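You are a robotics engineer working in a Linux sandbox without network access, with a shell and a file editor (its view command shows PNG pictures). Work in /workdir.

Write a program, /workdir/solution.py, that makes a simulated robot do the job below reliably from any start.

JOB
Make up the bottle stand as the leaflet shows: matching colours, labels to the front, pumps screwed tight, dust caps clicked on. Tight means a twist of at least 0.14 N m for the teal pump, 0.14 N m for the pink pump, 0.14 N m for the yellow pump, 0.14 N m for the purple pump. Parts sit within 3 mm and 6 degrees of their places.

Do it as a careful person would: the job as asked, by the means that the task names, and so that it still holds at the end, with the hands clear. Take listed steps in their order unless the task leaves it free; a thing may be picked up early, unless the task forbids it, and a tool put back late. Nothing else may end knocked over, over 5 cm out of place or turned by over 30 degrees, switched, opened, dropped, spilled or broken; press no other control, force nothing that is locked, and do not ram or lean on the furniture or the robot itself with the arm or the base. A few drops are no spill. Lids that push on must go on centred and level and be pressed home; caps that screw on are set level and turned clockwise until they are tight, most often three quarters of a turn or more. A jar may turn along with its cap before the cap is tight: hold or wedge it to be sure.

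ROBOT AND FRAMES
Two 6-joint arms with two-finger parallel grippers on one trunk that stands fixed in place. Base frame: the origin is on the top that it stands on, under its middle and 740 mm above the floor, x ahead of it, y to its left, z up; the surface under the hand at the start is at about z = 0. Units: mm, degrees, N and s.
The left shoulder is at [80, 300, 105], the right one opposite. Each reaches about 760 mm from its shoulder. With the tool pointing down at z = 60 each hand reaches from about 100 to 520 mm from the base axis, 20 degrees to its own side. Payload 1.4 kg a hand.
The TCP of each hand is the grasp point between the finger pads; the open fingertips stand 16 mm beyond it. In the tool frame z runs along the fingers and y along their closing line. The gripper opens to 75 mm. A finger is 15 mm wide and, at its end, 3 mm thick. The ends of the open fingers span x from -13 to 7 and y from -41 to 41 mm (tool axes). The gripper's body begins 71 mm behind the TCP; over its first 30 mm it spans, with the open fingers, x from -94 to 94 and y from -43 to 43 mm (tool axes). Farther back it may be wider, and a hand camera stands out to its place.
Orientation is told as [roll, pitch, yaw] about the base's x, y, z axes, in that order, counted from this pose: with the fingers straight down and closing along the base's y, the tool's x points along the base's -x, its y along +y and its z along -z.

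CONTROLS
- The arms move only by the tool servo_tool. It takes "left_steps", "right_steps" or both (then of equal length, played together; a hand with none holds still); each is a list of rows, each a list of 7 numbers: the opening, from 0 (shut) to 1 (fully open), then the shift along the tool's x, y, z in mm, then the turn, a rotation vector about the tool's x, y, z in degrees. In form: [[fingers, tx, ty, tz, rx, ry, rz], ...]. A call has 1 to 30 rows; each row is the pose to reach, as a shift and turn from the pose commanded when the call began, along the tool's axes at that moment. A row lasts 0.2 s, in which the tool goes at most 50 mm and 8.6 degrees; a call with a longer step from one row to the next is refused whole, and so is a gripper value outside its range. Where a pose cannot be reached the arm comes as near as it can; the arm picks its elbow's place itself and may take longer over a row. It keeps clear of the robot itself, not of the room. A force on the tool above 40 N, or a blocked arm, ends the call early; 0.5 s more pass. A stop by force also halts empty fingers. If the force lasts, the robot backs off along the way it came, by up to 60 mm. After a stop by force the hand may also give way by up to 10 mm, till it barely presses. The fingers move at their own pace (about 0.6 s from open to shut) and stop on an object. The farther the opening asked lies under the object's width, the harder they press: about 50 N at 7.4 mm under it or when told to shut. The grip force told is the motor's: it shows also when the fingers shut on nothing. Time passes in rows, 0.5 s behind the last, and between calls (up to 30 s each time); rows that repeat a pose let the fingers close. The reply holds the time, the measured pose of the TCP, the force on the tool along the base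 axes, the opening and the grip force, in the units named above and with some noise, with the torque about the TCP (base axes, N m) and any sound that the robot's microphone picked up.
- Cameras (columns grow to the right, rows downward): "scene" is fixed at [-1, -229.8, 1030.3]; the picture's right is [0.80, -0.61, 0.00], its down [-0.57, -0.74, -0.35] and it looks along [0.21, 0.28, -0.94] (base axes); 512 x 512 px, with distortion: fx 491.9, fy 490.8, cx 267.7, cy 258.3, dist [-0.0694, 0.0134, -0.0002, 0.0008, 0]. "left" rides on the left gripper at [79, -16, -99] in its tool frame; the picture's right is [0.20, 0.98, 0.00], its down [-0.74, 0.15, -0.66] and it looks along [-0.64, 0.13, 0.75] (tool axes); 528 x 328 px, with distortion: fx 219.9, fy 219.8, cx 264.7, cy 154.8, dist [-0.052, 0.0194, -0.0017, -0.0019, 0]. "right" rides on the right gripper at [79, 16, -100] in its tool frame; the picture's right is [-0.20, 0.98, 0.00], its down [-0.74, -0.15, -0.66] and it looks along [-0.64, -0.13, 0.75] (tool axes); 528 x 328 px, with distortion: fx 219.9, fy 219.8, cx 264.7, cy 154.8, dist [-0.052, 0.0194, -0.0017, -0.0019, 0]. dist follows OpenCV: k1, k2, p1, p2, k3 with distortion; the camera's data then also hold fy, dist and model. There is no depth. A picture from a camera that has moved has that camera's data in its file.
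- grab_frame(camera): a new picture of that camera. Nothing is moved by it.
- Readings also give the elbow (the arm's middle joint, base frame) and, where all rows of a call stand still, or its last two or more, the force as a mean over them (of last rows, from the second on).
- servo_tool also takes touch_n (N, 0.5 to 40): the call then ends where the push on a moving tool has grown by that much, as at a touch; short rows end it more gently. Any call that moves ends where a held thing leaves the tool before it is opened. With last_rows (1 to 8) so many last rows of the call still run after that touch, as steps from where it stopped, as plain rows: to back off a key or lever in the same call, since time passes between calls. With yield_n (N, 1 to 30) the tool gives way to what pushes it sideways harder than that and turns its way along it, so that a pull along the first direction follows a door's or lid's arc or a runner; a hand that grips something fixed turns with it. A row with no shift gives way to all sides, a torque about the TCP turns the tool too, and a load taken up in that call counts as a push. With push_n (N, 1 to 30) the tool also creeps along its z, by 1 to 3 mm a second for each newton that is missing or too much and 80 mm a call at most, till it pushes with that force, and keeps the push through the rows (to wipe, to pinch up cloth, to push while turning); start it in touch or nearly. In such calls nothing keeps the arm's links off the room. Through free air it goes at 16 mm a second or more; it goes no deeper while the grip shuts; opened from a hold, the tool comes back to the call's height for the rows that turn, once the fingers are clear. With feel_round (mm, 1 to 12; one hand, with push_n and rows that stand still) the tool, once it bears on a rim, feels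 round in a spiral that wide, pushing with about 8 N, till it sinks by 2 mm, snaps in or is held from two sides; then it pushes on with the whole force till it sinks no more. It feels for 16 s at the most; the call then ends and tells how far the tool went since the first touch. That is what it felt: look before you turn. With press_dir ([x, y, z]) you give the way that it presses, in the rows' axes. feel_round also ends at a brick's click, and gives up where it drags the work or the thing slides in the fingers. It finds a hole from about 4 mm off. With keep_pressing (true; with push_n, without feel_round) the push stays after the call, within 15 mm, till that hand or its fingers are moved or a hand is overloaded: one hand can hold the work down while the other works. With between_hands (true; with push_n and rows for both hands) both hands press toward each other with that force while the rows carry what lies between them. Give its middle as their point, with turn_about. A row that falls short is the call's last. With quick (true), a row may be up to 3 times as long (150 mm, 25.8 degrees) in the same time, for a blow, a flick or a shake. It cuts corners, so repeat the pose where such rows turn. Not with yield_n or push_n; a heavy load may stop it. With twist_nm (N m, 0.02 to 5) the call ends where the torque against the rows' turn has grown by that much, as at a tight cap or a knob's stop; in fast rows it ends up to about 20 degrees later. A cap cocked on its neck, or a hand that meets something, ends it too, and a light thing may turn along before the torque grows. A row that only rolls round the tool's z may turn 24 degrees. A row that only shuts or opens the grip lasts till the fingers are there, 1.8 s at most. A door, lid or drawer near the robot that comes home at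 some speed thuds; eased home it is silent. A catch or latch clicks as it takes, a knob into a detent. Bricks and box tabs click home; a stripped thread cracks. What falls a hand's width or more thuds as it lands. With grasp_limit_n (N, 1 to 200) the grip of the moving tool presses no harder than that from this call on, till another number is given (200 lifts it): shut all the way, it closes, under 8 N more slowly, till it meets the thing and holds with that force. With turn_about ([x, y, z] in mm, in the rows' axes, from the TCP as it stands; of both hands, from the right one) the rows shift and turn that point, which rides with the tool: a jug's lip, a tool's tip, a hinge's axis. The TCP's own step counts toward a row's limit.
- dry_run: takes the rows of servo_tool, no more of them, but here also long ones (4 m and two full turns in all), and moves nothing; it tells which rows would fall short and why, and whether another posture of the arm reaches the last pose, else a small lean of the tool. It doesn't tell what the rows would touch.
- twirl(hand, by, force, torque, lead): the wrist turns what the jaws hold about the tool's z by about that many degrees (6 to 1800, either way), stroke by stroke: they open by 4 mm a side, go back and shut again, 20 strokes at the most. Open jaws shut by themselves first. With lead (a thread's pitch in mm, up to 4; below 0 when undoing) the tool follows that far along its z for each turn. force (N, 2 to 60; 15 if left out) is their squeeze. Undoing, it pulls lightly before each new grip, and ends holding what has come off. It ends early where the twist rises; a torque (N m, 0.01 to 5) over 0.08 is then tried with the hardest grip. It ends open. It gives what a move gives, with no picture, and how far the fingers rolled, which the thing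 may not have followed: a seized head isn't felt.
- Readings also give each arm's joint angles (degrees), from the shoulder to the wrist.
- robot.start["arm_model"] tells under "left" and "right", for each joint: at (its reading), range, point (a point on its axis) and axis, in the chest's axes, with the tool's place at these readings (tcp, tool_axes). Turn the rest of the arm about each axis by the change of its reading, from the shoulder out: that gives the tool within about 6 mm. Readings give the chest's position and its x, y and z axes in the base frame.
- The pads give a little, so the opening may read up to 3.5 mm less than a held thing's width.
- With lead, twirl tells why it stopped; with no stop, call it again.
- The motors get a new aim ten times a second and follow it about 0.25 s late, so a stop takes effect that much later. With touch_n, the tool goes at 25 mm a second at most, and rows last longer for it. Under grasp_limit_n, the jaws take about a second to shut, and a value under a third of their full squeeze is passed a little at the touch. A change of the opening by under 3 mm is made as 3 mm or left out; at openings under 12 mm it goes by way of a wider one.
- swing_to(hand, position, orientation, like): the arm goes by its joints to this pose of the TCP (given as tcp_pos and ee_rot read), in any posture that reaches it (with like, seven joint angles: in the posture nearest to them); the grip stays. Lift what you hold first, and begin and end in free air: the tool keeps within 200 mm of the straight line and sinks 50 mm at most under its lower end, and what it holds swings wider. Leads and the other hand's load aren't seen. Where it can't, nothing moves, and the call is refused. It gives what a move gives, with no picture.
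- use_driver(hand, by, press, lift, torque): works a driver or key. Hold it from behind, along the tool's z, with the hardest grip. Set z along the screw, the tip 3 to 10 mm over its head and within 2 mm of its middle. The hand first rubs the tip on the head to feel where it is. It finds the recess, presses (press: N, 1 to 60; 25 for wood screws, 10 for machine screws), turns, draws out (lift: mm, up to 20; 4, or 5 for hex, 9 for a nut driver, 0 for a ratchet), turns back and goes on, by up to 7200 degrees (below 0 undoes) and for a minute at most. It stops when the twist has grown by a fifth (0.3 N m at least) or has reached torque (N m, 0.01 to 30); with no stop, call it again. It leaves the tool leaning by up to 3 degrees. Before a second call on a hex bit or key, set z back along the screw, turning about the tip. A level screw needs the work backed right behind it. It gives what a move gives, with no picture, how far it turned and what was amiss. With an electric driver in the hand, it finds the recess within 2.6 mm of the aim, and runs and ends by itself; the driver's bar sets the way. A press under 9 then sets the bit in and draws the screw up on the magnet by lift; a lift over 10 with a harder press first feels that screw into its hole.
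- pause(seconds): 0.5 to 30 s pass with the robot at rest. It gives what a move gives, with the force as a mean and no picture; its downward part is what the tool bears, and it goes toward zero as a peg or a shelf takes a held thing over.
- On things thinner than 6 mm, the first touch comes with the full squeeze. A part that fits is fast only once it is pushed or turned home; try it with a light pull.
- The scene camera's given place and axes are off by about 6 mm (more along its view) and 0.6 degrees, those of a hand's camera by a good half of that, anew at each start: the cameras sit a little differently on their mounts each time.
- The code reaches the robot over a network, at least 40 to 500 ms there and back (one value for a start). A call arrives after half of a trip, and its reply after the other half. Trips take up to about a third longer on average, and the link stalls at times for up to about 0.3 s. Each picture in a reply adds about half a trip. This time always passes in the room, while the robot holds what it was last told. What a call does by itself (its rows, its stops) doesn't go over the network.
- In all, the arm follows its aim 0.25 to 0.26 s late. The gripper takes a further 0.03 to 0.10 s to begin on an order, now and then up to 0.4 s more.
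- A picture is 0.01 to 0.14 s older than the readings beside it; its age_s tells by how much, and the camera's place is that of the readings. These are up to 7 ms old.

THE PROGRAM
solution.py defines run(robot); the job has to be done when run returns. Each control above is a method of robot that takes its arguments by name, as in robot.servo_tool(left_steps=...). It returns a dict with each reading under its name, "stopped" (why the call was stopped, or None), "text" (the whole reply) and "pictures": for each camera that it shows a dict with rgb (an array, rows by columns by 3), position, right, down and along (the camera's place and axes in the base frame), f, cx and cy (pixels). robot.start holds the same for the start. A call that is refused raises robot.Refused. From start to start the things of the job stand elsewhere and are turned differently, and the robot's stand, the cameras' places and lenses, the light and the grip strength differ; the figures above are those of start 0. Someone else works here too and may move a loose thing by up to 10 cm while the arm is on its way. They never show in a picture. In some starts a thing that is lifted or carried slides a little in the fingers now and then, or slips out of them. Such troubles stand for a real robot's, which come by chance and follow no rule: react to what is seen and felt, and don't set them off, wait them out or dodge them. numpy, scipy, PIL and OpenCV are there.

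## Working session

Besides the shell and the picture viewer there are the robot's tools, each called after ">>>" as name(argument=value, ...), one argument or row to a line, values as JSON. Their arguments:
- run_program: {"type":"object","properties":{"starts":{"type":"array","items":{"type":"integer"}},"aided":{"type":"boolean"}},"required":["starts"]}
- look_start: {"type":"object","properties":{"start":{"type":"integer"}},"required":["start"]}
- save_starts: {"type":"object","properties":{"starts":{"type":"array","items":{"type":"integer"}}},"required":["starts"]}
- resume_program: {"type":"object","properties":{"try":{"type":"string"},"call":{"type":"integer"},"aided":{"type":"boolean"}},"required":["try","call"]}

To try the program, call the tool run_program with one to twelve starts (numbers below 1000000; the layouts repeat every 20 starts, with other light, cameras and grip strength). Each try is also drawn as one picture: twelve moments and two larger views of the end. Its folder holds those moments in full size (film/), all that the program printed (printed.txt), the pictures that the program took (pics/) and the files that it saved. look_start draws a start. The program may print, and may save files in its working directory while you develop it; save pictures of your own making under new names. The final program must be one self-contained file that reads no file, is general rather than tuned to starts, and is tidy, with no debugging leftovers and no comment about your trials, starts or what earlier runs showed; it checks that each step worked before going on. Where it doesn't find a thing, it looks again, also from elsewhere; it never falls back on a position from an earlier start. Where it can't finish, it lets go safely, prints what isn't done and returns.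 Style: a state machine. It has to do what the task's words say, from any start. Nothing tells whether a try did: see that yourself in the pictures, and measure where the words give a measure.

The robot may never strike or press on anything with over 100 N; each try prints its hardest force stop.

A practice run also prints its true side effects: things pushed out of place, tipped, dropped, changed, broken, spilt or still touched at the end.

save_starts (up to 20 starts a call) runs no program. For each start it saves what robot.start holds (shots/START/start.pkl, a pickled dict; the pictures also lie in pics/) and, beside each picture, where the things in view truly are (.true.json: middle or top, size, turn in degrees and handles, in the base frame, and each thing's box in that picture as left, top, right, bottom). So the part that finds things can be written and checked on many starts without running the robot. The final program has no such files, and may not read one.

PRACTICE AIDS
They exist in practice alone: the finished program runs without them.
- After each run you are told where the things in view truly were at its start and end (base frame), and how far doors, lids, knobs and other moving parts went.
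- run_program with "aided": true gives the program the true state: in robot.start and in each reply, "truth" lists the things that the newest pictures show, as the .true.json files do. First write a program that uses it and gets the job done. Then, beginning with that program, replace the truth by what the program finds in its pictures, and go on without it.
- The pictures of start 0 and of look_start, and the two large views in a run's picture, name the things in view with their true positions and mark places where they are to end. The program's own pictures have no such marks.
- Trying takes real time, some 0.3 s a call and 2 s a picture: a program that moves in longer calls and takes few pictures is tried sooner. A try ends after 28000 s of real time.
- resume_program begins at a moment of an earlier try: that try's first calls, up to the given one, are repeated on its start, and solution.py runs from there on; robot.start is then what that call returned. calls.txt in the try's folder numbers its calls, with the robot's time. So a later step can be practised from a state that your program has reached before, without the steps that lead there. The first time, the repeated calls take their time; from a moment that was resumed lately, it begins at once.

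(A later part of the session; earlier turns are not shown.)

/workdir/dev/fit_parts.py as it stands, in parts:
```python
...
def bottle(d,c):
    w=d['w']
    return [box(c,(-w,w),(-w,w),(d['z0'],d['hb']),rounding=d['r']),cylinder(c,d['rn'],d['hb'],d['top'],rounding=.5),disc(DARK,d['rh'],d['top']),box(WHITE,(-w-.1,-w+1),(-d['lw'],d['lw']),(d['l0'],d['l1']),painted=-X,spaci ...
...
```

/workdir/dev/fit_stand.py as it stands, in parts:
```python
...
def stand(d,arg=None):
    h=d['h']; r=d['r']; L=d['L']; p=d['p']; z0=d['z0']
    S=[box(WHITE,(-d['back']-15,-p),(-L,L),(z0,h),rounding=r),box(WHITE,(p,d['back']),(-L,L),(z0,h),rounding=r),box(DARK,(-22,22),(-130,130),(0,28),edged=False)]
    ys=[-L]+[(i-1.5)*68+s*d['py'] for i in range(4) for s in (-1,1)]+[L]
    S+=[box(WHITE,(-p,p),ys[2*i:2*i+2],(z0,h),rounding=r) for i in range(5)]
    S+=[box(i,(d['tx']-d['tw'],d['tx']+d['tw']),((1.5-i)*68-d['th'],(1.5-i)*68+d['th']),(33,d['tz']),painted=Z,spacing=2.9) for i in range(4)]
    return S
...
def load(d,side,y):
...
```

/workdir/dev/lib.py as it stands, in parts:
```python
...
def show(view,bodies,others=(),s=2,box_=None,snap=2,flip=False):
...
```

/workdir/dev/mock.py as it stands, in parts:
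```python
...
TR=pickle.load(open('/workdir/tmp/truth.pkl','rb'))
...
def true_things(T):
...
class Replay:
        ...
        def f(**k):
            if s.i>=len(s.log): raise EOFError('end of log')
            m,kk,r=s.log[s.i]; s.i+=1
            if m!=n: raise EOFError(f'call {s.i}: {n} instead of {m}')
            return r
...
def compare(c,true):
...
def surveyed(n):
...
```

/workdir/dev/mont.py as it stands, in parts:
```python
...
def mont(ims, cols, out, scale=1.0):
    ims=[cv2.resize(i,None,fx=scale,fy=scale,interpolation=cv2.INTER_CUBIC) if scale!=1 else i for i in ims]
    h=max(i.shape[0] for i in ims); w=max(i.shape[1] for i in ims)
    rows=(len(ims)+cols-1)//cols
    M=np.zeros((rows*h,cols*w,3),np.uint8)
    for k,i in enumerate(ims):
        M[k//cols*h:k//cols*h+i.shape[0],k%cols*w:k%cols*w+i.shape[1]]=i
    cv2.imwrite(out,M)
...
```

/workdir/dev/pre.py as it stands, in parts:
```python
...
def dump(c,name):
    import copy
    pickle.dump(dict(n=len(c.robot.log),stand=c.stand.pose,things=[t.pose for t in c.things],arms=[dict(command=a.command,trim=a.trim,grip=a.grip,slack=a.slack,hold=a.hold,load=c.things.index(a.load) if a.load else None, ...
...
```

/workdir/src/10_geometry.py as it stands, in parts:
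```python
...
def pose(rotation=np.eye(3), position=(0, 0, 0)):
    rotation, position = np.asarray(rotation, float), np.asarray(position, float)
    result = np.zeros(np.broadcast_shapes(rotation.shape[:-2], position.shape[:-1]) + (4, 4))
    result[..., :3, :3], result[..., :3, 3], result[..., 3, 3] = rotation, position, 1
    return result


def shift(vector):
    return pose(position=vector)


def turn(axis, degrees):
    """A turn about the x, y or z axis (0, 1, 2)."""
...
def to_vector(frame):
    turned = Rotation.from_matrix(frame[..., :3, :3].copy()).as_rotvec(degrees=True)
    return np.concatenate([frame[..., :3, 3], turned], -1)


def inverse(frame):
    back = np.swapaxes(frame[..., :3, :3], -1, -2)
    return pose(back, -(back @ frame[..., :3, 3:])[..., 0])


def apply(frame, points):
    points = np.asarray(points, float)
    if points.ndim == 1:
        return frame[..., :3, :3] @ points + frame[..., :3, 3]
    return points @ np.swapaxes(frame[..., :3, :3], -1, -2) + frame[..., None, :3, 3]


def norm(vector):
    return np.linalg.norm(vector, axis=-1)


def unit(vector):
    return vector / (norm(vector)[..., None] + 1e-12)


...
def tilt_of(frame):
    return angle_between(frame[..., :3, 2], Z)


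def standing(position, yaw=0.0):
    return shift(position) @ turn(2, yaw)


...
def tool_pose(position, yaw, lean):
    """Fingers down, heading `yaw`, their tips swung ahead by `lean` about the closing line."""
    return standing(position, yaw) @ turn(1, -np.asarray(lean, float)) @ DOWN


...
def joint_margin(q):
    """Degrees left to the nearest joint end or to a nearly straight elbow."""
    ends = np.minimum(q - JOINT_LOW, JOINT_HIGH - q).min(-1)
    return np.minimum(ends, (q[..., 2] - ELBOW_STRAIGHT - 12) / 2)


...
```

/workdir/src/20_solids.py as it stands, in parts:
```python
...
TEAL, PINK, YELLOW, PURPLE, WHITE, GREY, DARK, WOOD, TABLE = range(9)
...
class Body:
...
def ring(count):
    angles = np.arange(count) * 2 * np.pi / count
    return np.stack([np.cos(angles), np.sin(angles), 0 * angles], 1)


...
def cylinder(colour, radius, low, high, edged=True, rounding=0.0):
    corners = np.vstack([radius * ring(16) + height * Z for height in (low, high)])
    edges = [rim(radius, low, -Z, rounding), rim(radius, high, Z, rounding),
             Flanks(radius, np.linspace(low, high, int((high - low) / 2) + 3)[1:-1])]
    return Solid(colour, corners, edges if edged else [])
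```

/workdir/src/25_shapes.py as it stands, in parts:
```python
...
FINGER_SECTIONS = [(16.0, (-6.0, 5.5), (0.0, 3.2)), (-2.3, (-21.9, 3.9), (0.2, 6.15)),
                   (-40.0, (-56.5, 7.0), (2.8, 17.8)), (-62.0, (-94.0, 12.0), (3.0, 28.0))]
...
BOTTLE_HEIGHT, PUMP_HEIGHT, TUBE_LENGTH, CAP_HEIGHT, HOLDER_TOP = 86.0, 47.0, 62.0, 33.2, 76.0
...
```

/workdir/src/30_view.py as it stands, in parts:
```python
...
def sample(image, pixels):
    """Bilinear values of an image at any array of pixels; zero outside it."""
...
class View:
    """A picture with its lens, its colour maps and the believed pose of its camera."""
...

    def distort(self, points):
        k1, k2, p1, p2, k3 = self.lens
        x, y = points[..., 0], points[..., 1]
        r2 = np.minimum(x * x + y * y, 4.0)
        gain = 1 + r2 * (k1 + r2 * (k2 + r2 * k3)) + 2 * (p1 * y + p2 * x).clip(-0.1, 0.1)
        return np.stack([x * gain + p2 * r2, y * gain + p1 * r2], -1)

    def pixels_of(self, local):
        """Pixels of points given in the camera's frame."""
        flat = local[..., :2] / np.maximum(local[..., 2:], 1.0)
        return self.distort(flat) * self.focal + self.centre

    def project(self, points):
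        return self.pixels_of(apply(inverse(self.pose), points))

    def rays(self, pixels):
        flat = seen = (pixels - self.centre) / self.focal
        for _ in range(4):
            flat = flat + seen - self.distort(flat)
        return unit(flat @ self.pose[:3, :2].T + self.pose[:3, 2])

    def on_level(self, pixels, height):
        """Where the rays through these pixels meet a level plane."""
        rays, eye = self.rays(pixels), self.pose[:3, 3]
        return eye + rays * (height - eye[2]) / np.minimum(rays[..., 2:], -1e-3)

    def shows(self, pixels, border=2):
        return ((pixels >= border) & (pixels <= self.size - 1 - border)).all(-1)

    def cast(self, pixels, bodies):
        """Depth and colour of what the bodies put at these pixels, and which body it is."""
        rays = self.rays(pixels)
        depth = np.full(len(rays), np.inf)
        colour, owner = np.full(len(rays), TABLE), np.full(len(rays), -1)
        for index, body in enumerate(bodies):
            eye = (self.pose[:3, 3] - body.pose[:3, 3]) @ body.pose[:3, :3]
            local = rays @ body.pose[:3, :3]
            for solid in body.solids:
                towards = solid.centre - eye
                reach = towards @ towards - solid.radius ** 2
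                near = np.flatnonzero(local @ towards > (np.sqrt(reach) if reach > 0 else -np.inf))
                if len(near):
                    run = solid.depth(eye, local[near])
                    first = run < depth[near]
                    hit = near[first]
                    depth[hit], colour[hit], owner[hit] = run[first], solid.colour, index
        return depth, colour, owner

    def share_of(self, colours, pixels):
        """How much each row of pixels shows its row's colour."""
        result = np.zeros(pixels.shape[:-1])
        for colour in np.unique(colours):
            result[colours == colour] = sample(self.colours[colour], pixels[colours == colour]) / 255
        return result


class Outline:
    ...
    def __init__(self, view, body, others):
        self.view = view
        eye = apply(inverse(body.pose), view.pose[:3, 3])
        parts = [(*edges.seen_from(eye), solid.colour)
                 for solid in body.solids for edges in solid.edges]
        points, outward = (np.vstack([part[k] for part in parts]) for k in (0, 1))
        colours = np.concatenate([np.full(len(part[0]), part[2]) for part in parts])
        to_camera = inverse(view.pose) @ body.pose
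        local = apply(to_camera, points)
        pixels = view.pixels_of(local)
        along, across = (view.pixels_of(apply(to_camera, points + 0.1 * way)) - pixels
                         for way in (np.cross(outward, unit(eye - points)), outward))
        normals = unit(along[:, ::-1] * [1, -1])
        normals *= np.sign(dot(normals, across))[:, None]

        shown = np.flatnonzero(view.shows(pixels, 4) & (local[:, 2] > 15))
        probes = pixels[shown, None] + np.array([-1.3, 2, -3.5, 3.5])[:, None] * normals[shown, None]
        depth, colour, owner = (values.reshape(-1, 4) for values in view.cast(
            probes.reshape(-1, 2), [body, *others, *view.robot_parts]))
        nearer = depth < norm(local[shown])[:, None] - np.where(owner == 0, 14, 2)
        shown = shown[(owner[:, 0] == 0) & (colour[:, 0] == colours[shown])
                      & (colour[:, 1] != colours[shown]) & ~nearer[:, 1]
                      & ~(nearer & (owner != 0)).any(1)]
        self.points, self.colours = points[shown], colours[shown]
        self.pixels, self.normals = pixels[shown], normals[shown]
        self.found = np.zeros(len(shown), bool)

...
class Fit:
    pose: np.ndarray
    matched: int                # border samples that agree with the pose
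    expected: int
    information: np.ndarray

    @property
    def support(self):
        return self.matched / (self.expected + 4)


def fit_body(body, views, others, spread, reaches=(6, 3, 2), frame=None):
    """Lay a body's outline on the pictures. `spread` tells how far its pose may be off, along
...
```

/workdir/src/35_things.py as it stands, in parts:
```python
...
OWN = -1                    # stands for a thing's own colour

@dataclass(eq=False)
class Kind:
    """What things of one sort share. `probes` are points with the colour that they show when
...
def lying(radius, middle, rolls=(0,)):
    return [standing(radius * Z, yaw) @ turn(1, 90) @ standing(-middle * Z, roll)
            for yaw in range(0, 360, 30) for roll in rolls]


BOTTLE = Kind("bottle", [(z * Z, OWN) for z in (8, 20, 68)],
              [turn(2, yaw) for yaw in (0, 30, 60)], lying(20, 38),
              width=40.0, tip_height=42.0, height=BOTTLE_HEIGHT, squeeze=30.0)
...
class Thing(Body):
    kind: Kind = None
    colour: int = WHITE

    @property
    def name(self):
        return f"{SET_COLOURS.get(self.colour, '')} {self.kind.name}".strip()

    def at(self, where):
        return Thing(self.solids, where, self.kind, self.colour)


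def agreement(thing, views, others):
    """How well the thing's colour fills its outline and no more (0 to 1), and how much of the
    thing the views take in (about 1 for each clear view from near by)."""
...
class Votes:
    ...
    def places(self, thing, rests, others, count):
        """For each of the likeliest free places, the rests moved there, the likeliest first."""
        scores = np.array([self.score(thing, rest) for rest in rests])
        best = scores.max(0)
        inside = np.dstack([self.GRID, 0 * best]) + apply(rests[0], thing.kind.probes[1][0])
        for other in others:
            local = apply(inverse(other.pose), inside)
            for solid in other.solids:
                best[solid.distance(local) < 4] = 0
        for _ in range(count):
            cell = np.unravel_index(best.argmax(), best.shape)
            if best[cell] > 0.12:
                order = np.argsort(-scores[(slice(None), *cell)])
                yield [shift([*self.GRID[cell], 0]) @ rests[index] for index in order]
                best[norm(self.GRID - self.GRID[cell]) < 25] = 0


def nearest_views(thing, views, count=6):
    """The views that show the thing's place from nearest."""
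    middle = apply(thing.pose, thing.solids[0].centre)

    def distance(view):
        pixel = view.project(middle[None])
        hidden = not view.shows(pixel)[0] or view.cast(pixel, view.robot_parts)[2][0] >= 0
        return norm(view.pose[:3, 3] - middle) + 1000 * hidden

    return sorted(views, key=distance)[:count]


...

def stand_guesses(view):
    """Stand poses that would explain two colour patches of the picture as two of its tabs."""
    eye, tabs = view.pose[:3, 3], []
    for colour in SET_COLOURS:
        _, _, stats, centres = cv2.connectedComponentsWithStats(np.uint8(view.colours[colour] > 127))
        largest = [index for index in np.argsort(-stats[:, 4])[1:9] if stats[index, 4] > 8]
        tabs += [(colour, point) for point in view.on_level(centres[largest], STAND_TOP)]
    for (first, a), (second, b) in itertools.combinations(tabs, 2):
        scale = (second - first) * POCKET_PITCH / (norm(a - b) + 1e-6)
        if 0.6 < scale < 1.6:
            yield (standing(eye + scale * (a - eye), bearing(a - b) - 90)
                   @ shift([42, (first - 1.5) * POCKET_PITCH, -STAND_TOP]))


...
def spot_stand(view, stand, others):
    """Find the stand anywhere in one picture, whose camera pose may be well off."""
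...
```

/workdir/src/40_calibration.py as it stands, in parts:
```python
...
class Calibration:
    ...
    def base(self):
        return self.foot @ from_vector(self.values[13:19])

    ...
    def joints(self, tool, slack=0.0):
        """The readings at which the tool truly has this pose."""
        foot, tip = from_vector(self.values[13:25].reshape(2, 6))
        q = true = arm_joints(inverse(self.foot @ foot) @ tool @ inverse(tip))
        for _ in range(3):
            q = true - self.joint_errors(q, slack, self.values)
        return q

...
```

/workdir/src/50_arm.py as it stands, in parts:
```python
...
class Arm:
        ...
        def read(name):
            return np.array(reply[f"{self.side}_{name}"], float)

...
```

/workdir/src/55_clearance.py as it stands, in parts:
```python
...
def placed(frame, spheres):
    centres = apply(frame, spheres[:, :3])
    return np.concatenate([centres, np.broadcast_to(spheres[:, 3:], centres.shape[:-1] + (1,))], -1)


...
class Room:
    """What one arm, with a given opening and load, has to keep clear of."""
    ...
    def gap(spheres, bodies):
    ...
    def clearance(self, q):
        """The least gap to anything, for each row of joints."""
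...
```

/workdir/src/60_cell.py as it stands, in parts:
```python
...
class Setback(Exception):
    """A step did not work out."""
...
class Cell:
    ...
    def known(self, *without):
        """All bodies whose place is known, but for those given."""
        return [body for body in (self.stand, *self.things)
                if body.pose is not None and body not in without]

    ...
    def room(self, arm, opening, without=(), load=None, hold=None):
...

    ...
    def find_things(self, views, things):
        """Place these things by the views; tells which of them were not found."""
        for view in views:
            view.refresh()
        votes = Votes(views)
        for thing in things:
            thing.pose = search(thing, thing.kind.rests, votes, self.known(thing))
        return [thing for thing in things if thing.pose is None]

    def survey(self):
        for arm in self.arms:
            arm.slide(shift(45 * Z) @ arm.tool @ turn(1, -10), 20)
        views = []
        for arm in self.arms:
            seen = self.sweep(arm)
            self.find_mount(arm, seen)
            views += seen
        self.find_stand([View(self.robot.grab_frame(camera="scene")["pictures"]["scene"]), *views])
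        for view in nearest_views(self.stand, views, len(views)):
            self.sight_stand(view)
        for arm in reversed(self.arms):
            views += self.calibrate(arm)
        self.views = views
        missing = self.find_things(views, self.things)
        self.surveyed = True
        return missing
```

View /workdir/tmp/a.png

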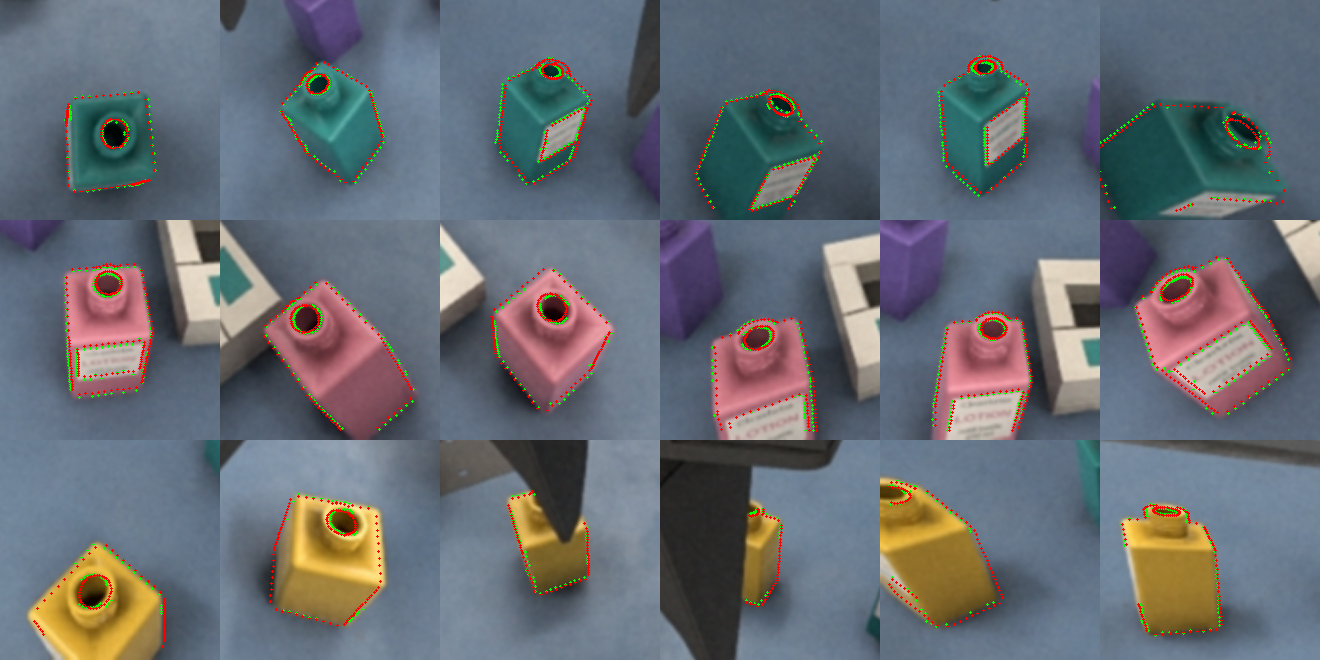

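```bash
cd /workdir; python - <<'E'
p='src/35_things.py'; s=open(p).read()
a=s.index('BOTTLE = Kind('); b=s.index('@dataclass(eq=False)\nclass Thing')
s=s[:a]+'''BOTTLE = Kind("bottle", [(80 * Z, OWN)] + [(p, OWN) for p in itertools.product((-16, 16), (-16, 16), (4, 68))],
              [turn(2, yaw) for yaw in range(0, 90, 15)], lying(20, 38),
              width=40.0, tip_height=40.0, height=BOTTLE_HEIGHT, squeeze=30.0)
PUMP = Kind("pump", [(16 * Z, OWN), (44 * Z, WHITE), (36 * Z, WHITE)] + [(p + 3 * Z, OWN) for p in 10 * ring(4)],
            [shift((HOLDER_TOP + lift) * Z) for lift in (0, 8)], lying(13.7, 10),
            width=27.0, tip_height=4.0, height=PUMP_HEIGHT, squeeze=25.0, round=True)
CAP = Kind("dust cap", [(z * Z, OWN) for z in (16, 8, 28)] + [(p, TABLE) for p in 28 * ring(3)],
           [np.eye(4)], lying(13.7, 16.5),
           width=27.0, tip_height=11.0, height=CAP_HEIGHT, squeeze=15.0, round=True)
HOLDER = Kind("pump holder", [((x, y, 72), OWN) for x in (-108, -55, 0, 55, 108) for y in (-20, 20)],
              [turn(2, yaw) for yaw in range(-90, 90, 5)])
LEAFLET = Kind("leaflet", [((x, y, 0), colour) for y in range(-200, 201, 50) for x, colour in ((12, OWN), (-12, TABLE))]
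               + [((x, y, 0), TABLE) for x in (0, 12) for y in (-240, -225, 225, 240)],
               [turn(2, yaw) for yaw in range(-60, 61, 3)])


'''+s[b:]
s=s.replace("""    colour: int = WHITE

    @property""","""    colour: int = WHITE
    clues: np.ndarray = field(default_factory=lambda: np.zeros(4))      # for a label on each face

    @property
    def middle(self):
        return apply(self.pose, self.solids[0].centre)

    @property
    def label_known(self):
        return self.kind is not BOTTLE or self.clues[0] - self.clues[1:].max() > 0.35

    @property""")
s=s.replace("thing.kind.probes[1][0]","thing.solids[0].centre")
a=s.index('def nearest_views'); b=s.index('def stand_guesses')
s=s[:a]+'''def nearest_views(point, views, count=6):
    """The views that show a point from nearest."""
    def distance(view):
        return norm(view.eye - point) + 1000 * (not view.sees(point[None], [])[0])

    return sorted(views, key=distance)[:count]


def read_label(bottle, views, others):
    """Weigh, face by face, how much label the views show, and turn the bottle's pose to suit."""
    spots = np.mgrid[-20:-19, -13:13:6j, 31:62:6j].reshape(3, -1).T
    for quarter, view in itertools.product(range(4), views):
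        face = bottle.pose @ turn(2, 90 * quarter)
        points = apply(face, spots)
        facing = unit(points - view.eye) @ face[:3, 0]
        white, grey, own = (sample(view.colours[colour], view.project(points)) / 255
                            for colour in (WHITE, GREY, bottle.colour))
        bottle.clues[quarter] += np.mean(view.sees(points, others) * (facing > 0.2) * facing
                                         * (2 * np.maximum(white, grey) - own))
    quarters = bottle.clues.argmax()
    bottle.pose, bottle.clues = bottle.pose @ turn(2, 90 * quarters), np.roll(bottle.clues, -quarters)


def refit(guess, views, others, reaches=(8, 5, 3, 2), loose=False):
    """The thing as fitted to the views, and how well it suits them (0 to 1). It stays on its
    level unless it is `loose`."""
    spread = (5, 5, 4, 2, 2, 12) if loose else (5, 5, 0.3, 0, 0, 12)
    plain = Body(guess.solids if guess.label_known else guess.solids[:-1], guess.pose)
    fit = fit_body(plain, views, others, spread, reaches, shift(guess.middle))
    found = guess.at(fit.pose)
    if found.kind is BOTTLE:
        read_label(found, views, others)
    filled = 1.0 if found.kind is LEAFLET else agreement(found, views, others)[0]
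    return found, np.sqrt(fit.support * filled)


def search(thing, rests, votes, others):
    """The thing in the pose in which the views show it best, or None."""
    best, best_score = None, 0.45
    for guesses in votes.places(thing, rests, others, 3):
        for guess in guesses[:4]:
            guess = Thing(thing.solids, guess, thing.kind, thing.colour)
            views = nearest_views(guess.middle, votes.views)
            found, score = refit(guess, views, others, (12, 8, 5, 3, 3), thing.kind is PUMP)
            if score > best_score:
                best, best_score = found, score
                best.score = score
            if score > 0.72:
                return best
    return best


'''+s[b:]
s=s.replace("return Thing(self.solids, where, self.kind, self.colour)","return Thing(self.solids, where, self.kind, self.colour, self.clues.copy())")
open(p,'w').write(s)
p='src/30_view.py'; s=open(p).read()
s=s.replace('''    def distort(self''','''    @property
    def eye(self):
        return self.pose[:3, 3]

    def distort(self''')
s=s.replace('''    def share_of(''','''    def sees(self, points, bodies):
        """Which of the points lie in the picture and are hidden by nothing."""
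        local = apply(inverse(self.pose), points)
        pixels = self.pixels_of(local)
        depth = self.cast(pixels, [*bodies, *self.robot_parts])[0]
        return self.shows(pixels) & (local[:, 2] > 15) & (depth > norm(local))

    def share_of(''')
s=s.replace("""        rays, eye = self.rays(pixels), self.pose[:3, 3]
        return eye + rays * (height - eye[2])""","""        rays = self.rays(pixels)
        return self.eye + rays * (height - self.eye[2])""").replace("(self.pose[:3, 3] - body","(self.eye - body").replace("view.pose[:3, 3]","view.eye")
open(p,'w').write(s)
p='src/60_cell.py'; s=open(p).read()
s=s.replace("""            thing.pose = search(thing, thing.kind.rests, votes, self.known(thing))
""","""            found = search(thing, thing.kind.rests, votes, self.known(thing))
            if found:
                thing.pose, thing.clues, thing.score = found.pose, found.clues, found.score
""").replace("nearest_views(self.stand, views","nearest_views(self.stand.pose[:3, 3], views")
open(p,'w').write(s)
E
cat > dev/t13.py <<'E'
from mock import *
for n in map(int,sys.argv[1:]):
    c,views,true=surveyed(n); t=time.time(); c.find_things(views,c.things)
    print(n,compare(c,true)[12:],'|',' '.join('%.0f'%(100*getattr(x,'score',0)) for x in c.things),'|',np.array([b.clues[0]-b.clues[1:].max() for b in c.bottles]).round(1),round(time.time()-t),flush=True)
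E
cat > dev/all.sh <<'E'
#!/bin/bash
export OMP_NUM_THREADS=1; cd /workdir; (python $1 0 1 2 3 4 5 6 7 8 9 > tmp/o1 2>&1 &  python $1 10 11 12 13 14 15 16 17 18 19 > tmp/o2 2>&1; wait); cat tmp/o1 tmp/o2
E
chmod +x dev/all.sh; dev/all.sh dev/t13.py
cat > dev/t14.py <<'E'
from mock import *
c,views,true=surveyed(6); u=[t for t in true if t.name=='purple pump'][0]; print([t for t in TR[6] if t['name']=='purple pump'])
mont([show(v,[u.at(u.pose@shift(9*Z))],s=3,box_=45,flip=True,snap=0) for v in nearest_views(u.middle,views,4)],4,'/workdir/tmp/a.png')
E
python dev/t14.py
```

```text
0 0 3/-0 1/-2 1/-1 2/-0 1/0 1 2 1 1 1/-0 1 1 1 0 | 84 74 90 72 86 78 86 84 83 87 81 70 62 55 | [2.6 3.  0.3 0.2] 16
1 0 3/0 1/1 1/0 1/0 1/-1 1 2 0 2 2/0 2 1 1 2 | 86 72 91 78 79 74 84 85 82 86 74 71 67 60 | [6.6 0.1 0.4 6.4] 19
2 0 3/-0 2/0 0/-0 1/0 1/0 1 1 2 0 0/0 1 1 2 2 | 89 74 88 76 86 67 81 81 79 79 70 69 69 63 | [6.6 0.3 0.5 0. ] 17
3  7/1 2/-1 1/1 1/-1 2/-1 1 1 1 1 0/-0 1 1 2 1 | 75 80 89 76 75 72 84 77 81 85 73 71 68 64 | [5.9 2.9 0.2 6. ] 16
4  2/-0 1/0 1/-0 1/-90 1/1 1 1 1 1 0/-0 1 1 1 1 | 86 84 86 79 84 68 81 82 82 84 72 71 70 69 | [0.9 0.  0.  3.3] 17
5  4/0 2/-1 1/0 1/-0 2/1 1 2 1 1 1/-0 1 1 1 2 | 88 77 81 80 77 72 85 82 80 85 72 72 68 67 | [6.7 0.3 2.9 4.3] 16
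6  2/0 1/1 1/-0 1/1 1/-2 1 1 1 9 1/-1 2 2 2 2 | 91 85 87 75 72 76 85 86 84 85 77 74 61 59 | [0.8 0.2 0.8 3.2] 18
7  4/-0 1/0 1/1 1/1 1/-1 1 1 1 1 0/-0 1 1 2 0 | 93 80 85 75 80 75 85 83 83 86 69 67 64 48 | [4.6 1.4 4.4 5. ] 16
8  2/-0 1/-1 1/1 1/1 1/1 1 2 0 2 1/0 1 3 1 1 | 83 84 90 72 78 74 84 81 84 86 72 65 56 55 | [2.  1.6 1.5 4.9] 16
9 0 3/-0 1/0 1/0 1/-0 1/2 1 2 1 2 2/0 1 1 1 2 | 92 68 90 70 76 73 76 84 75 82 75 68 67 66 | [7.7 0.6 4.1 3.7] 16
10  2/0 2/0 1/0 1/0 2/-0 0 2 1 1 1/-0 1 1 2 2 | 87 82 88 76 73 77 84 83 84 84 68 72 68 58 | [5.5 1.8 2.2 6.9] 17
11  5/-0 2/-90 1/-0 1/0 1/-1 0 2 1 1 2/0 2 1 2 2 | 84 83 89 71 77 78 83 82 81 86 73 73 72 68 | [0.  0.9 2.9 4.2] 19
12 0 8/0 2/-1 1/-0 1/1 1/-0 0 1 0 0 1/0 1 1 1 1 | 87 78 86 71 85 74 86 84 78 85 70 77 69 64 | [7.4 1.8 0.1 2.8] 17
13  1/-0 2/-2 1/0 1/0 2/1 2 2 1 2 2/0 1 2 2 2 | 89 76 88 74 71 77 80 83 84 79 65 69 72 53 | [3.2 0.  1.9 6.4] 17
14  2/-0 1/0 1/0 1/-0 1/-0 1 3 1 2 2/-0 2 1 3 1 | 86 80 90 68 79 75 82 83 77 86 72 70 59 54 | [3.8 0.8 0.5 4.5] 16
15 0 5/-0 1/-0 1/0 1/0 1/0 1 2 1 1 1/-0 1 2 2 2 | 90 80 90 78 80 78 83 79 80 84 73 69 64 59 | [6.6 0.3 1.2 3.7] 18
16 0 4/-0 1/0 0/-0 1/-1 2/-0 1 1 1 1 0/0 1 1 0 1 | 81 84 87 74 73 73 83 83 81 89 75 71 69 61 | [0.7 2.  0.9 4.7] 17
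17 0 5/-0 1/-1 0/1 1/-1 1/-0 1 1 1 1 1/-0 1 1 1 1 | 84 80 85 72 82 79 85 84 81 89 72 72 70 69 | [3.6 1.7 1.9 0.8] 17
18 0 3/1 1/0 1/1 1/-0 1/-1 0 1 1 1 1/0 1 0 1 1 | 82 85 88 84 81 75 84 85 83 82 73 71 65 86 | [1.8 0.  0.8 5.6] 16
19  3/0 2/-89 1/-0 1/0 1/-89 1 2 1 1 1/0 1 1 2 2 | 88 86 90 73 85 71 76 80 78 85 72 66 72 62 | [0.  0.8 0.8 0. ] 16
[{'name': 'purple pump', 'centre': [307.0, -238.0, 78.0], 'size': [27.0, 27.0, 109.0], 'yaw': -88.0, 'tilt': 36, 'foot_top_z': [23.0, 132.0]}]
```

View /workdir/tmp/a.png

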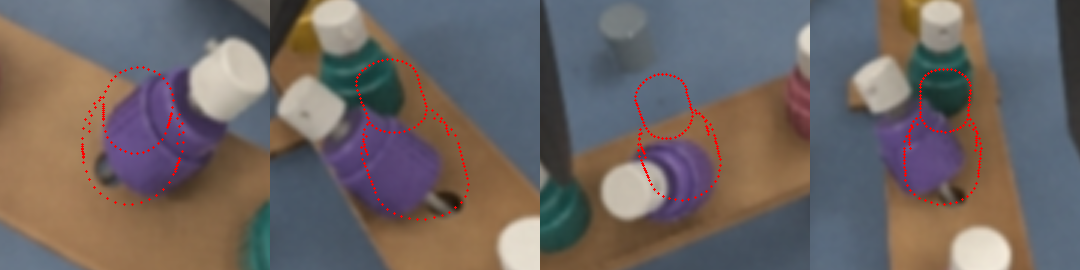

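```bash
cd /workdir; cat > src/65_planning.py <<'E'
# ---------------------------------------------------------------------------
# Choosing an arm and a grasp
# ---------------------------------------------------------------------------

PAD = np.array([-2.5, 0.0, 8.0])        # middle of the finger pads in the tool frame
FINGER_GAP = 8.0                        # on each side of a part, before gripping and after letting go
HOVER = 16.0                            # under a carried part, before it is let down
LEANS = np.array([0, 8, 15, 22, 28, 34, 40, 46, 53, 60, 90, -10, -20, -30, -38, -46, -90])
RELAY_COST = 5.0


@dataclass
class Plan:
    arm: Arm
    grasp: np.ndarray       # the tool in the part's frame
    goal: np.ndarray        # the part's pose at the end
    final: bool             # False if the part is only put down for another grasp


def raised(frame, heights):
    return shift(np.multiply.outer(heights, Z)) @ frame


def grasp_of(kind, lean, yaw=0.0):
    tips = tool_pose((0, 0, 0), 0, lean) @ shift(-PAD)
    dip = -apply(tips, [(x, 0, z) for z, xs, _ in FINGER_SECTIONS[:2] for x in xs])[:, 2].min()
    return standing((kind.tip_height + min(dip, 10)) * Z, yaw) @ tips


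def spins_of(kind):
    """The turns that leave a part as it is."""
    return turn(2, np.arange(0, 360, 15 if kind.round else 360))


def approach(kind, tools):
    """The way up from each grasp, along the finger faces, that takes open fingers clear of a part."""
    closing = tools[..., :3, 1]
    return (kind.height - kind.tip_height + 14) * unit(Z - closing * closing[..., 2:])


def withdrawal(thing):
    """The way along which a part comes free of where it rests."""
    if thing.kind is PUMP and tilt_of(thing.pose) < 55:
        return (TUBE_LENGTH + 18) * thing.pose[:3, 2]
    return 40 * Z


def posture_cost(q, tools):
    """How awkward each run of postures is; inf if one is out of reach."""
    margin = joint_margin(q).min(-1)
    return (np.where(margin > 0, 2 * np.exp(-margin.clip(0) / 3), np.inf)
            + (q[..., 0, 5] / 130) ** 2 + ((180 - tilt_of(tools)) / 32) ** 2)


def strain(room, tools, ways):
    """How hard it is for an arm to be at each pose and to move off it along the ways given."""
    offsets = np.stack([np.broadcast_to(share * way, (len(tools), 3))
                        for way in ways for share in (0, 0.15, 0.5, 1)], 1)
    q = room.arm.calibration.joints(shift(offsets) @ tools[:, None])
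    cost = posture_cost(q, tools)
    able = np.flatnonzero(cost < 8)
    gaps = np.zeros(q.shape[:2])
    gaps[able] = room.clearance(q[able])
    return cost + np.where(gaps.min(1) > 1.5, 6 * np.exp(-gaps[:, 1:4].min(1).clip(0) / 4), np.inf)


def relay_poses(cell, thing):
    """Poses on free patches of the table in which a part could wait for another grasp."""
    spots = apply(cell.stand.pose, np.mgrid[-180:130:50, -385:390:70, 0:1].reshape(3, -1).T)
    spheres = np.c_[spots + 30 * Z, np.full(len(spots), 80)][:, None]
    spots = spots[Room.gap(spheres, cell.known(thing)) > 0]
    rests = list(thing.kind.fallen) if tilt_of(thing.pose) > 55 or thing.kind is PUMP else []
    if thing.kind is BOTTLE:
        rests = [rest @ turn(2, yaw) for rest in rests for yaw in range(0, 360, 90)]
        rests += list(turn(2, np.arange(0, 360, 30)))
    if thing.kind is CAP:
        rests += thing.kind.rests
    return (shift(spots)[:, None] @ np.array(rests)).reshape(-1, 4, 4)


def plan_move(cell, thing, goal, drop):
    """The first move of the easiest way to let a part down by `drop` into its goal."""
    kind, spins, rests = thing.kind, spins_of(thing.kind), relay_poses(cell, thing)
    grasps = np.array([grasp_of(kind, lean, yaw) for lean in LEANS
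                       for yaw in range(0, 360, 360 if kind.round else 90)])
    rooms = [cell.room(arm, kind.width + 2 * FINGER_GAP, [thing]) for arm in cell.arms]

    def strains(where, way):
        """By arm, grasp and spin."""
        tools = (where @ spins @ grasps[:, None]).reshape(-1, 4, 4)
        return np.reshape([strain(room, tools, [approach(kind, tools), way]) for room in rooms],
                          (len(rooms), len(grasps), len(spins)))

    def cheapest(where, leaving, final):
        total = taking.min(-1) + leaving.min(-1)
        side, grasp = np.unravel_index(total.argmin(), total.shape)
        first, last = (spins[costs[side, grasp].argmin()] for costs in (taking, leaving))
        return total.min(), Plan(cell.arms[side], first @ grasps[grasp], where @ last @ inverse(first), final)

    taking, leaving = strains(thing.pose, withdrawal(thing)), strains(goal, (drop + HOVER) * Z)
    options = [cheapest(goal, leaving, True)]
    if options[0][0] > RELAY_COST + 2:
        tools = rests[:, None, None] @ spins[::3] @ grasps[:, None]
        hand = placed(tools, rooms[0].spheres[::3])
        workable = (abs(tools[..., 2, 1]) < 0.1) & ((hand[..., 2] - hand[..., 3]).min(-1) > 2)
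        resting = np.stack([np.where(workable, posture_cost(arm.calibration.joints(
            raised(tools[..., None, :, :], [0, 60])), tools), np.inf).min(-1) for arm in cell.arms], 1)
        to_go = leaving.min(-1)
        for _ in range(3):
            onward = RELAY_COST + (resting + to_go).min((1, 2))
            to_go = np.minimum(to_go, (resting + onward[:, None, None]).min(0))
        onward += norm(rests[:, :3, 3] - thing.middle) / 1000
        for index in np.argsort(onward + (resting + taking.min(-1)).min((1, 2)))[:6]:
            cost, plan = cheapest(rests[index], strains(rests[index], HOVER * Z), False)
            options.append((cost + onward[index], plan))
    cost, plan = min(options, key=lambda option: option[0])
    if not np.isfinite(cost):
        raise Setback(f"no grasp takes the {thing.name} to its place")
    plan.cost = cost
    return plan


E
cat > dev/t15.py <<'E'
from mock import *
import os
for n in map(int,sys.argv[1:]):
    c,views,true=surveyed(n); f=f'/workdir/tmp/found{n}.pkl'
    if not os.path.exists(f):
        c.find_things(views,c.things)
        for b in c.bottles: b.pose=[t for t in true if t.name==b.name][0].pose
        pickle.dump([t.pose for t in c.things],open(f,'wb'))
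    for t,p in zip(c.things,pickle.load(open(f,'rb'))): t.pose=p
    out=[]; t0=time.time()
    for things,z,z1,drop in ((c.bottles,12,12,22),(c.pumps,90,82.5,70),(c.caps,102.8,101.7,27)):
        for k,t in enumerate(things):
            G=c.stand.pose@shift([0,(1.5-k)*68,0]); s=''
            for _ in range(4):
                try: p=plan_move(c,t,raised(G,z),drop)
                except Setback: s+='NONE'; break
                s+='%s%.0f:%.0f'%(p.arm.side[0],180-tilt_of(p.grasp),p.cost); t.pose=p.goal
                if p.final: break
                s+='>'
            t.pose=raised(G,z1); out.append(s)
        out.append('|')
    print(n,*out,round(time.time()-t0),flush=True)
E
dev/all.sh dev/t15.py; python - <<'E'
import pickle
print([(n,t['name'],t['tilt']) for n in range(20) for t in pickle.load(open(f'/workdir/tmp/sv{n}.pkl','rb'))['truth'] if t['tilt']])
E
```

```text
0 l8:0 l8:1 l8:2 l15:1 | r34:3 r22:2 r15:2 r15:1 | r34:3 r22:1 r15:1 r8:1 | 7
1 l8:0 l0:1 l8:1 l8:1 | l34:3 l28:2 r22:2 r22:2 | r40:4 r28:2 r22:2 r15:1 | 8
2 l8:0 l8:1 l0:1 l0:0 | l22:2 l15:1 l28:2 l15:1 | l8:1 l22:1 l22:1 r28:2 | 8
3 l8:0 l8:1 r22:2 l40:5 | r22:2 r15:2 r15:1 r15:1 | r15:1 r15:1 r8:1 r8:1 | 8
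4 l8:0 l15:1 r8:3 r22:2 | r22:2 r15:1 r15:1 r15:1 | r15:1 r15:1 r8:1 r8:1 | 7
5 l8:0 l0:1 l8:1 l22:2 | r28:2 r22:2 r15:1 r15:1 | r22:2 r15:1 r15:1 r8:1 | 9
6 l0:1 l0:0 l8:1 l15:1 | r28:2 r22:2 r15:2 r34:2 | r28:2 r15:1 r15:2 r8:1 | 8
7 l8:0 l0:1 l0:1 l0:1 | l22:2 l15:1 l28:2 l15:1 | l34:3 l28:2 l22:2 r22:2 | 8
8 l8:0 l15:1 l22:2 l0:6>l0:6>l0:6>l0:6> | r15:1 r15:1 r15:1 r15:1 | r15:1 r8:1 r8:1 r8:1 | 14
9 l15:1 l0:1 l0:1 l0:1 | l15:1 l15:1 l15:1 l15:1 | l8:1 l8:1 l8:1 l22:1 | 8
10 l0:0 l0:1 l0:1 l8:1 | l34:4 l22:2 r22:2 r15:1 | r40:4 r28:2 r22:1 r15:2 | 8
11 l0:6>l8:0 r8:1 r28:2 r28:2 | r15:1 r15:2 r15:1 r15:1 | r15:1 r8:1 r8:1 r8:1 | 9
12 l8:0 l0:1 l8:1 l15:1 | r28:2 r22:2 r15:1 r15:1 | r22:2 r15:1 r15:1 r20:2 | 8
13 r15:1 r8:1 r0:1 r8:1 | r15:1 r15:1 r15:1 r15:1 | r28:2 r8:1 r8:1 r15:1 | 5
14 l0:0 l0:1 l0:0 l8:1 | l34:3 l28:2 r22:2 r15:1 | r40:4 r28:2 r38:7 r15:1 | 15
15 l8:0 l8:0 l15:1 l22:2 | r28:2 r22:2 r22:2 r15:1 | r28:2 r22:1 r15:1 r15:1 | 9
16 l8:1 r8:0 r22:2 r28:2 | r15:1 r15:1 r15:1 r15:1 | r15:1 r8:1 r8:1 r8:1 | 7
17 l8:0 r8:0 r28:2 r15:3 | r15:2 r15:1 r15:1 r15:1 | r15:1 r8:1 r8:1 r8:1 | 8
18 l22:1 r8:0 r8:1 r8:1 | r15:1 r15:1 r15:1 r15:1 | r15:2 r8:1 r15:1 r8:1 | 8
19 l0:2 l0:1 l8:1 l15:2 | r34:3 r22:2 r15:1 r15:1 | r34:3 r22:2 r8:2 r8:1 | 8
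[(6, 'purple pump', 36)]
```

```bash
cd /workdir; python - <<'E'
p='src/65_planning.py'; s=open(p).read()
a=s.index("        onward += norm"); b=s.index("    cost, plan = min(options")
s=s[:a]+'''        detour = norm(rests[:, :3, 3] - thing.middle) / 1000
        for index in np.argsort(onward + detour + (resting + taking.min(-1)).min((1, 2)))[:30:3]:
            checked = strains(rests[index], 40 * Z)
            cost, plan = cheapest(rests[index], checked, False)
            options.append((cost + RELAY_COST + (checked.min(-1) + to_go).min(), plan))
'''+s[b:]
open(p,'w').write(s)
E
python dev/t15.py 8 11; cat > dev/t16.py <<'E'
from mock import *
n=14
c,views,true=surveyed(n)
for t,p in zip(c.things,pickle.load(open(f'/workdir/tmp/found{n}.pkl','rb'))): t.pose=p
t=c.caps[2]; print(t.pose[:3,3],c.arms[1].calibration.base[:3,3]); a=c.arms[1]
for x in c.pumps: x.pose=None
room=c.room(a,43,[t])
for lean in (15,8,0,-10,-20,-30,-38):
    tools=t.pose@spins_of(CAP)@grasp_of(CAP,lean); q=a.calibration.joints(tools); s=strain(room,tools,[approach(CAP,tools),40*Z]); m=joint_margin(q); i=s.argmin() if np.isfinite(s.min()) else m.argmax()
    print(lean,s.min(),i*15,q[i],m[i],room.clearance(q[i:i+1]), (m>0).sum(), room.clearance(q[m>0]).round())
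print(c.robot.start['arm_model']['right']['range'])
E
python dev/t16.py
```

```text
8 l8:0 l15:1 l22:2 l0:6>r0:0 | r15:1 r15:1 r15:1 r15:1 | r15:1 r8:1 r8:1 r8:1 | 12
11 l0:6>l8:0 r8:1 r28:2 r28:2 | r15:1 r15:2 r15:1 r15:1 | r15:1 r8:1 r8:1 r8:1 | 10
[ 154.43 -285.49    0.13] [  87.95 -317.29    0.29]
15 inf 90 [ 20.85 -52.38 154.95  67.43  14.49  57.13] 20.045482616899676 [-30.6] 15 [-26. -34. -34. -34. -35. -28. -31. -30. -25. -27. -29. -25. -27. -30. -30.]
8 inf 45 [ 25.27 -46.02 153.97  61.86   3.09   8.45] 21.030465660589954 [-37.52] 17 [-26. -29. -37. -38. -37. -24. -23. -26. -27. -25. -33. -36. -31. -25. -27. -25. -21.]
0 inf 30 [ 21.84 -34.56 151.39  60.92   1.78  -2.97] 23.608618636066183 [-38.5] 20 [-19. -28. -38. -39. -39. -27. -17. -20. -24. -27. -32. -42. -55. -49. -40. -28. -27. -23. -18. -14.]
-10 inf 30 [ 21.38 -21.13 147.37  61.64   2.11  -2.4 ] 26.36006815891284 [-23.37] 22 [-19. -23. -23. -23. -24. -24. -23. -13. -20. -26. -32. -43. -57. -58. -59. -53. -38. -30. -24. -18. -11. -11.]
-20 inf 345 [ -4.59 -12.93 146.5   63.24   8.48 -20.37] 24.757246071597955 [-7.16] 22 [-11. -12. -13. -17. -17. -17. -17. -17. -14. -23. -32. -42. -56. -71. -70. -50. -40. -29. -21. -12.  -4.  -7.]
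-30 inf 315 [-27.35  -7.5  148.69  63.84  14.86 -25.65] 24.162266832049063 [-5.48] 22 [ -4.  -4. -10. -19. -19. -24. -25. -25.  -9. -20. -29. -43. -56. -60. -60. -53. -39. -27. -17.  -5.  -4.  -4.]
-38 inf 300 [-41.59  -1.47 150.31  63.56  18.42 -24.47] 24.444441354210987 [-12.91] 22 [ -6.  -6. -24. -23. -23. -23. -25. -27. -11. -32. -29. -40. -58. -57. -67. -53. -35. -25. -13.  -4.  -6.  -6.]
[[-148.0, 173.0], [-88.0, 118.0], [0.0, 0.0], [2.0, 175.0], [-88.0, 88.0], [2.0, 178.0], [-118.0, 118.0]]
```

```bash
cd /workdir; cat > dev/t17.py <<'E'
from mock import *
ims=[]
for n in (14,6,12,3):
    c,views,true=surveyed(n); S=[t for t in true if t.kind.name=='stand'][0]; d=pickle.load(open(f'/workdir/tmp/sv{n}.pkl','rb')); S0=[t for t in true_things(d['truth']) if t.kind.name=='stand'][0]; W=S.pose@inverse(S0.pose)
    print(n,[(a.foot[:2,3],to_vector(inverse(W)@a.calibration.base)[:3]) for a in c.arms])
    v=View(c.robot.start['pictures']['scene']); f=spot_stand(v,c.stand,[])
    if f: v.pose=S0.pose@inverse(f.pose)@v.pose
    B=[Body([cylinder(DARK,52,0,150)],a.foot) for a in c.arms]
    ims.append(show(v,B,s=1.3,snap=0))
mont(ims,2,'/workdir/tmp/a.png')
E
python dev/t17.py
```

```text
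14 [(array([ 60., 300.]), array([ 79.15, 298.94,  -2.69])), (array([  60., -300.]), array([  69.51, -299.77,    0.29]))]
6 [(array([ 60., 300.]), array([ 76.66, 299.28,  -1.76])), (array([  60., -300.]), array([  52.34, -300.2 ,    1.  ]))]
12 [(array([ 60., 300.]), array([ 76.2 , 300.74,  -2.3 ])), (array([  60., -300.]), array([  65.98, -296.76,   -0.77]))]
3 [(array([ 60., 300.]), array([ 72.46, 298.97,  -0.28])), (array([  60., -300.]), array([  69.2 , -301.7 ,   -1.97]))]
```

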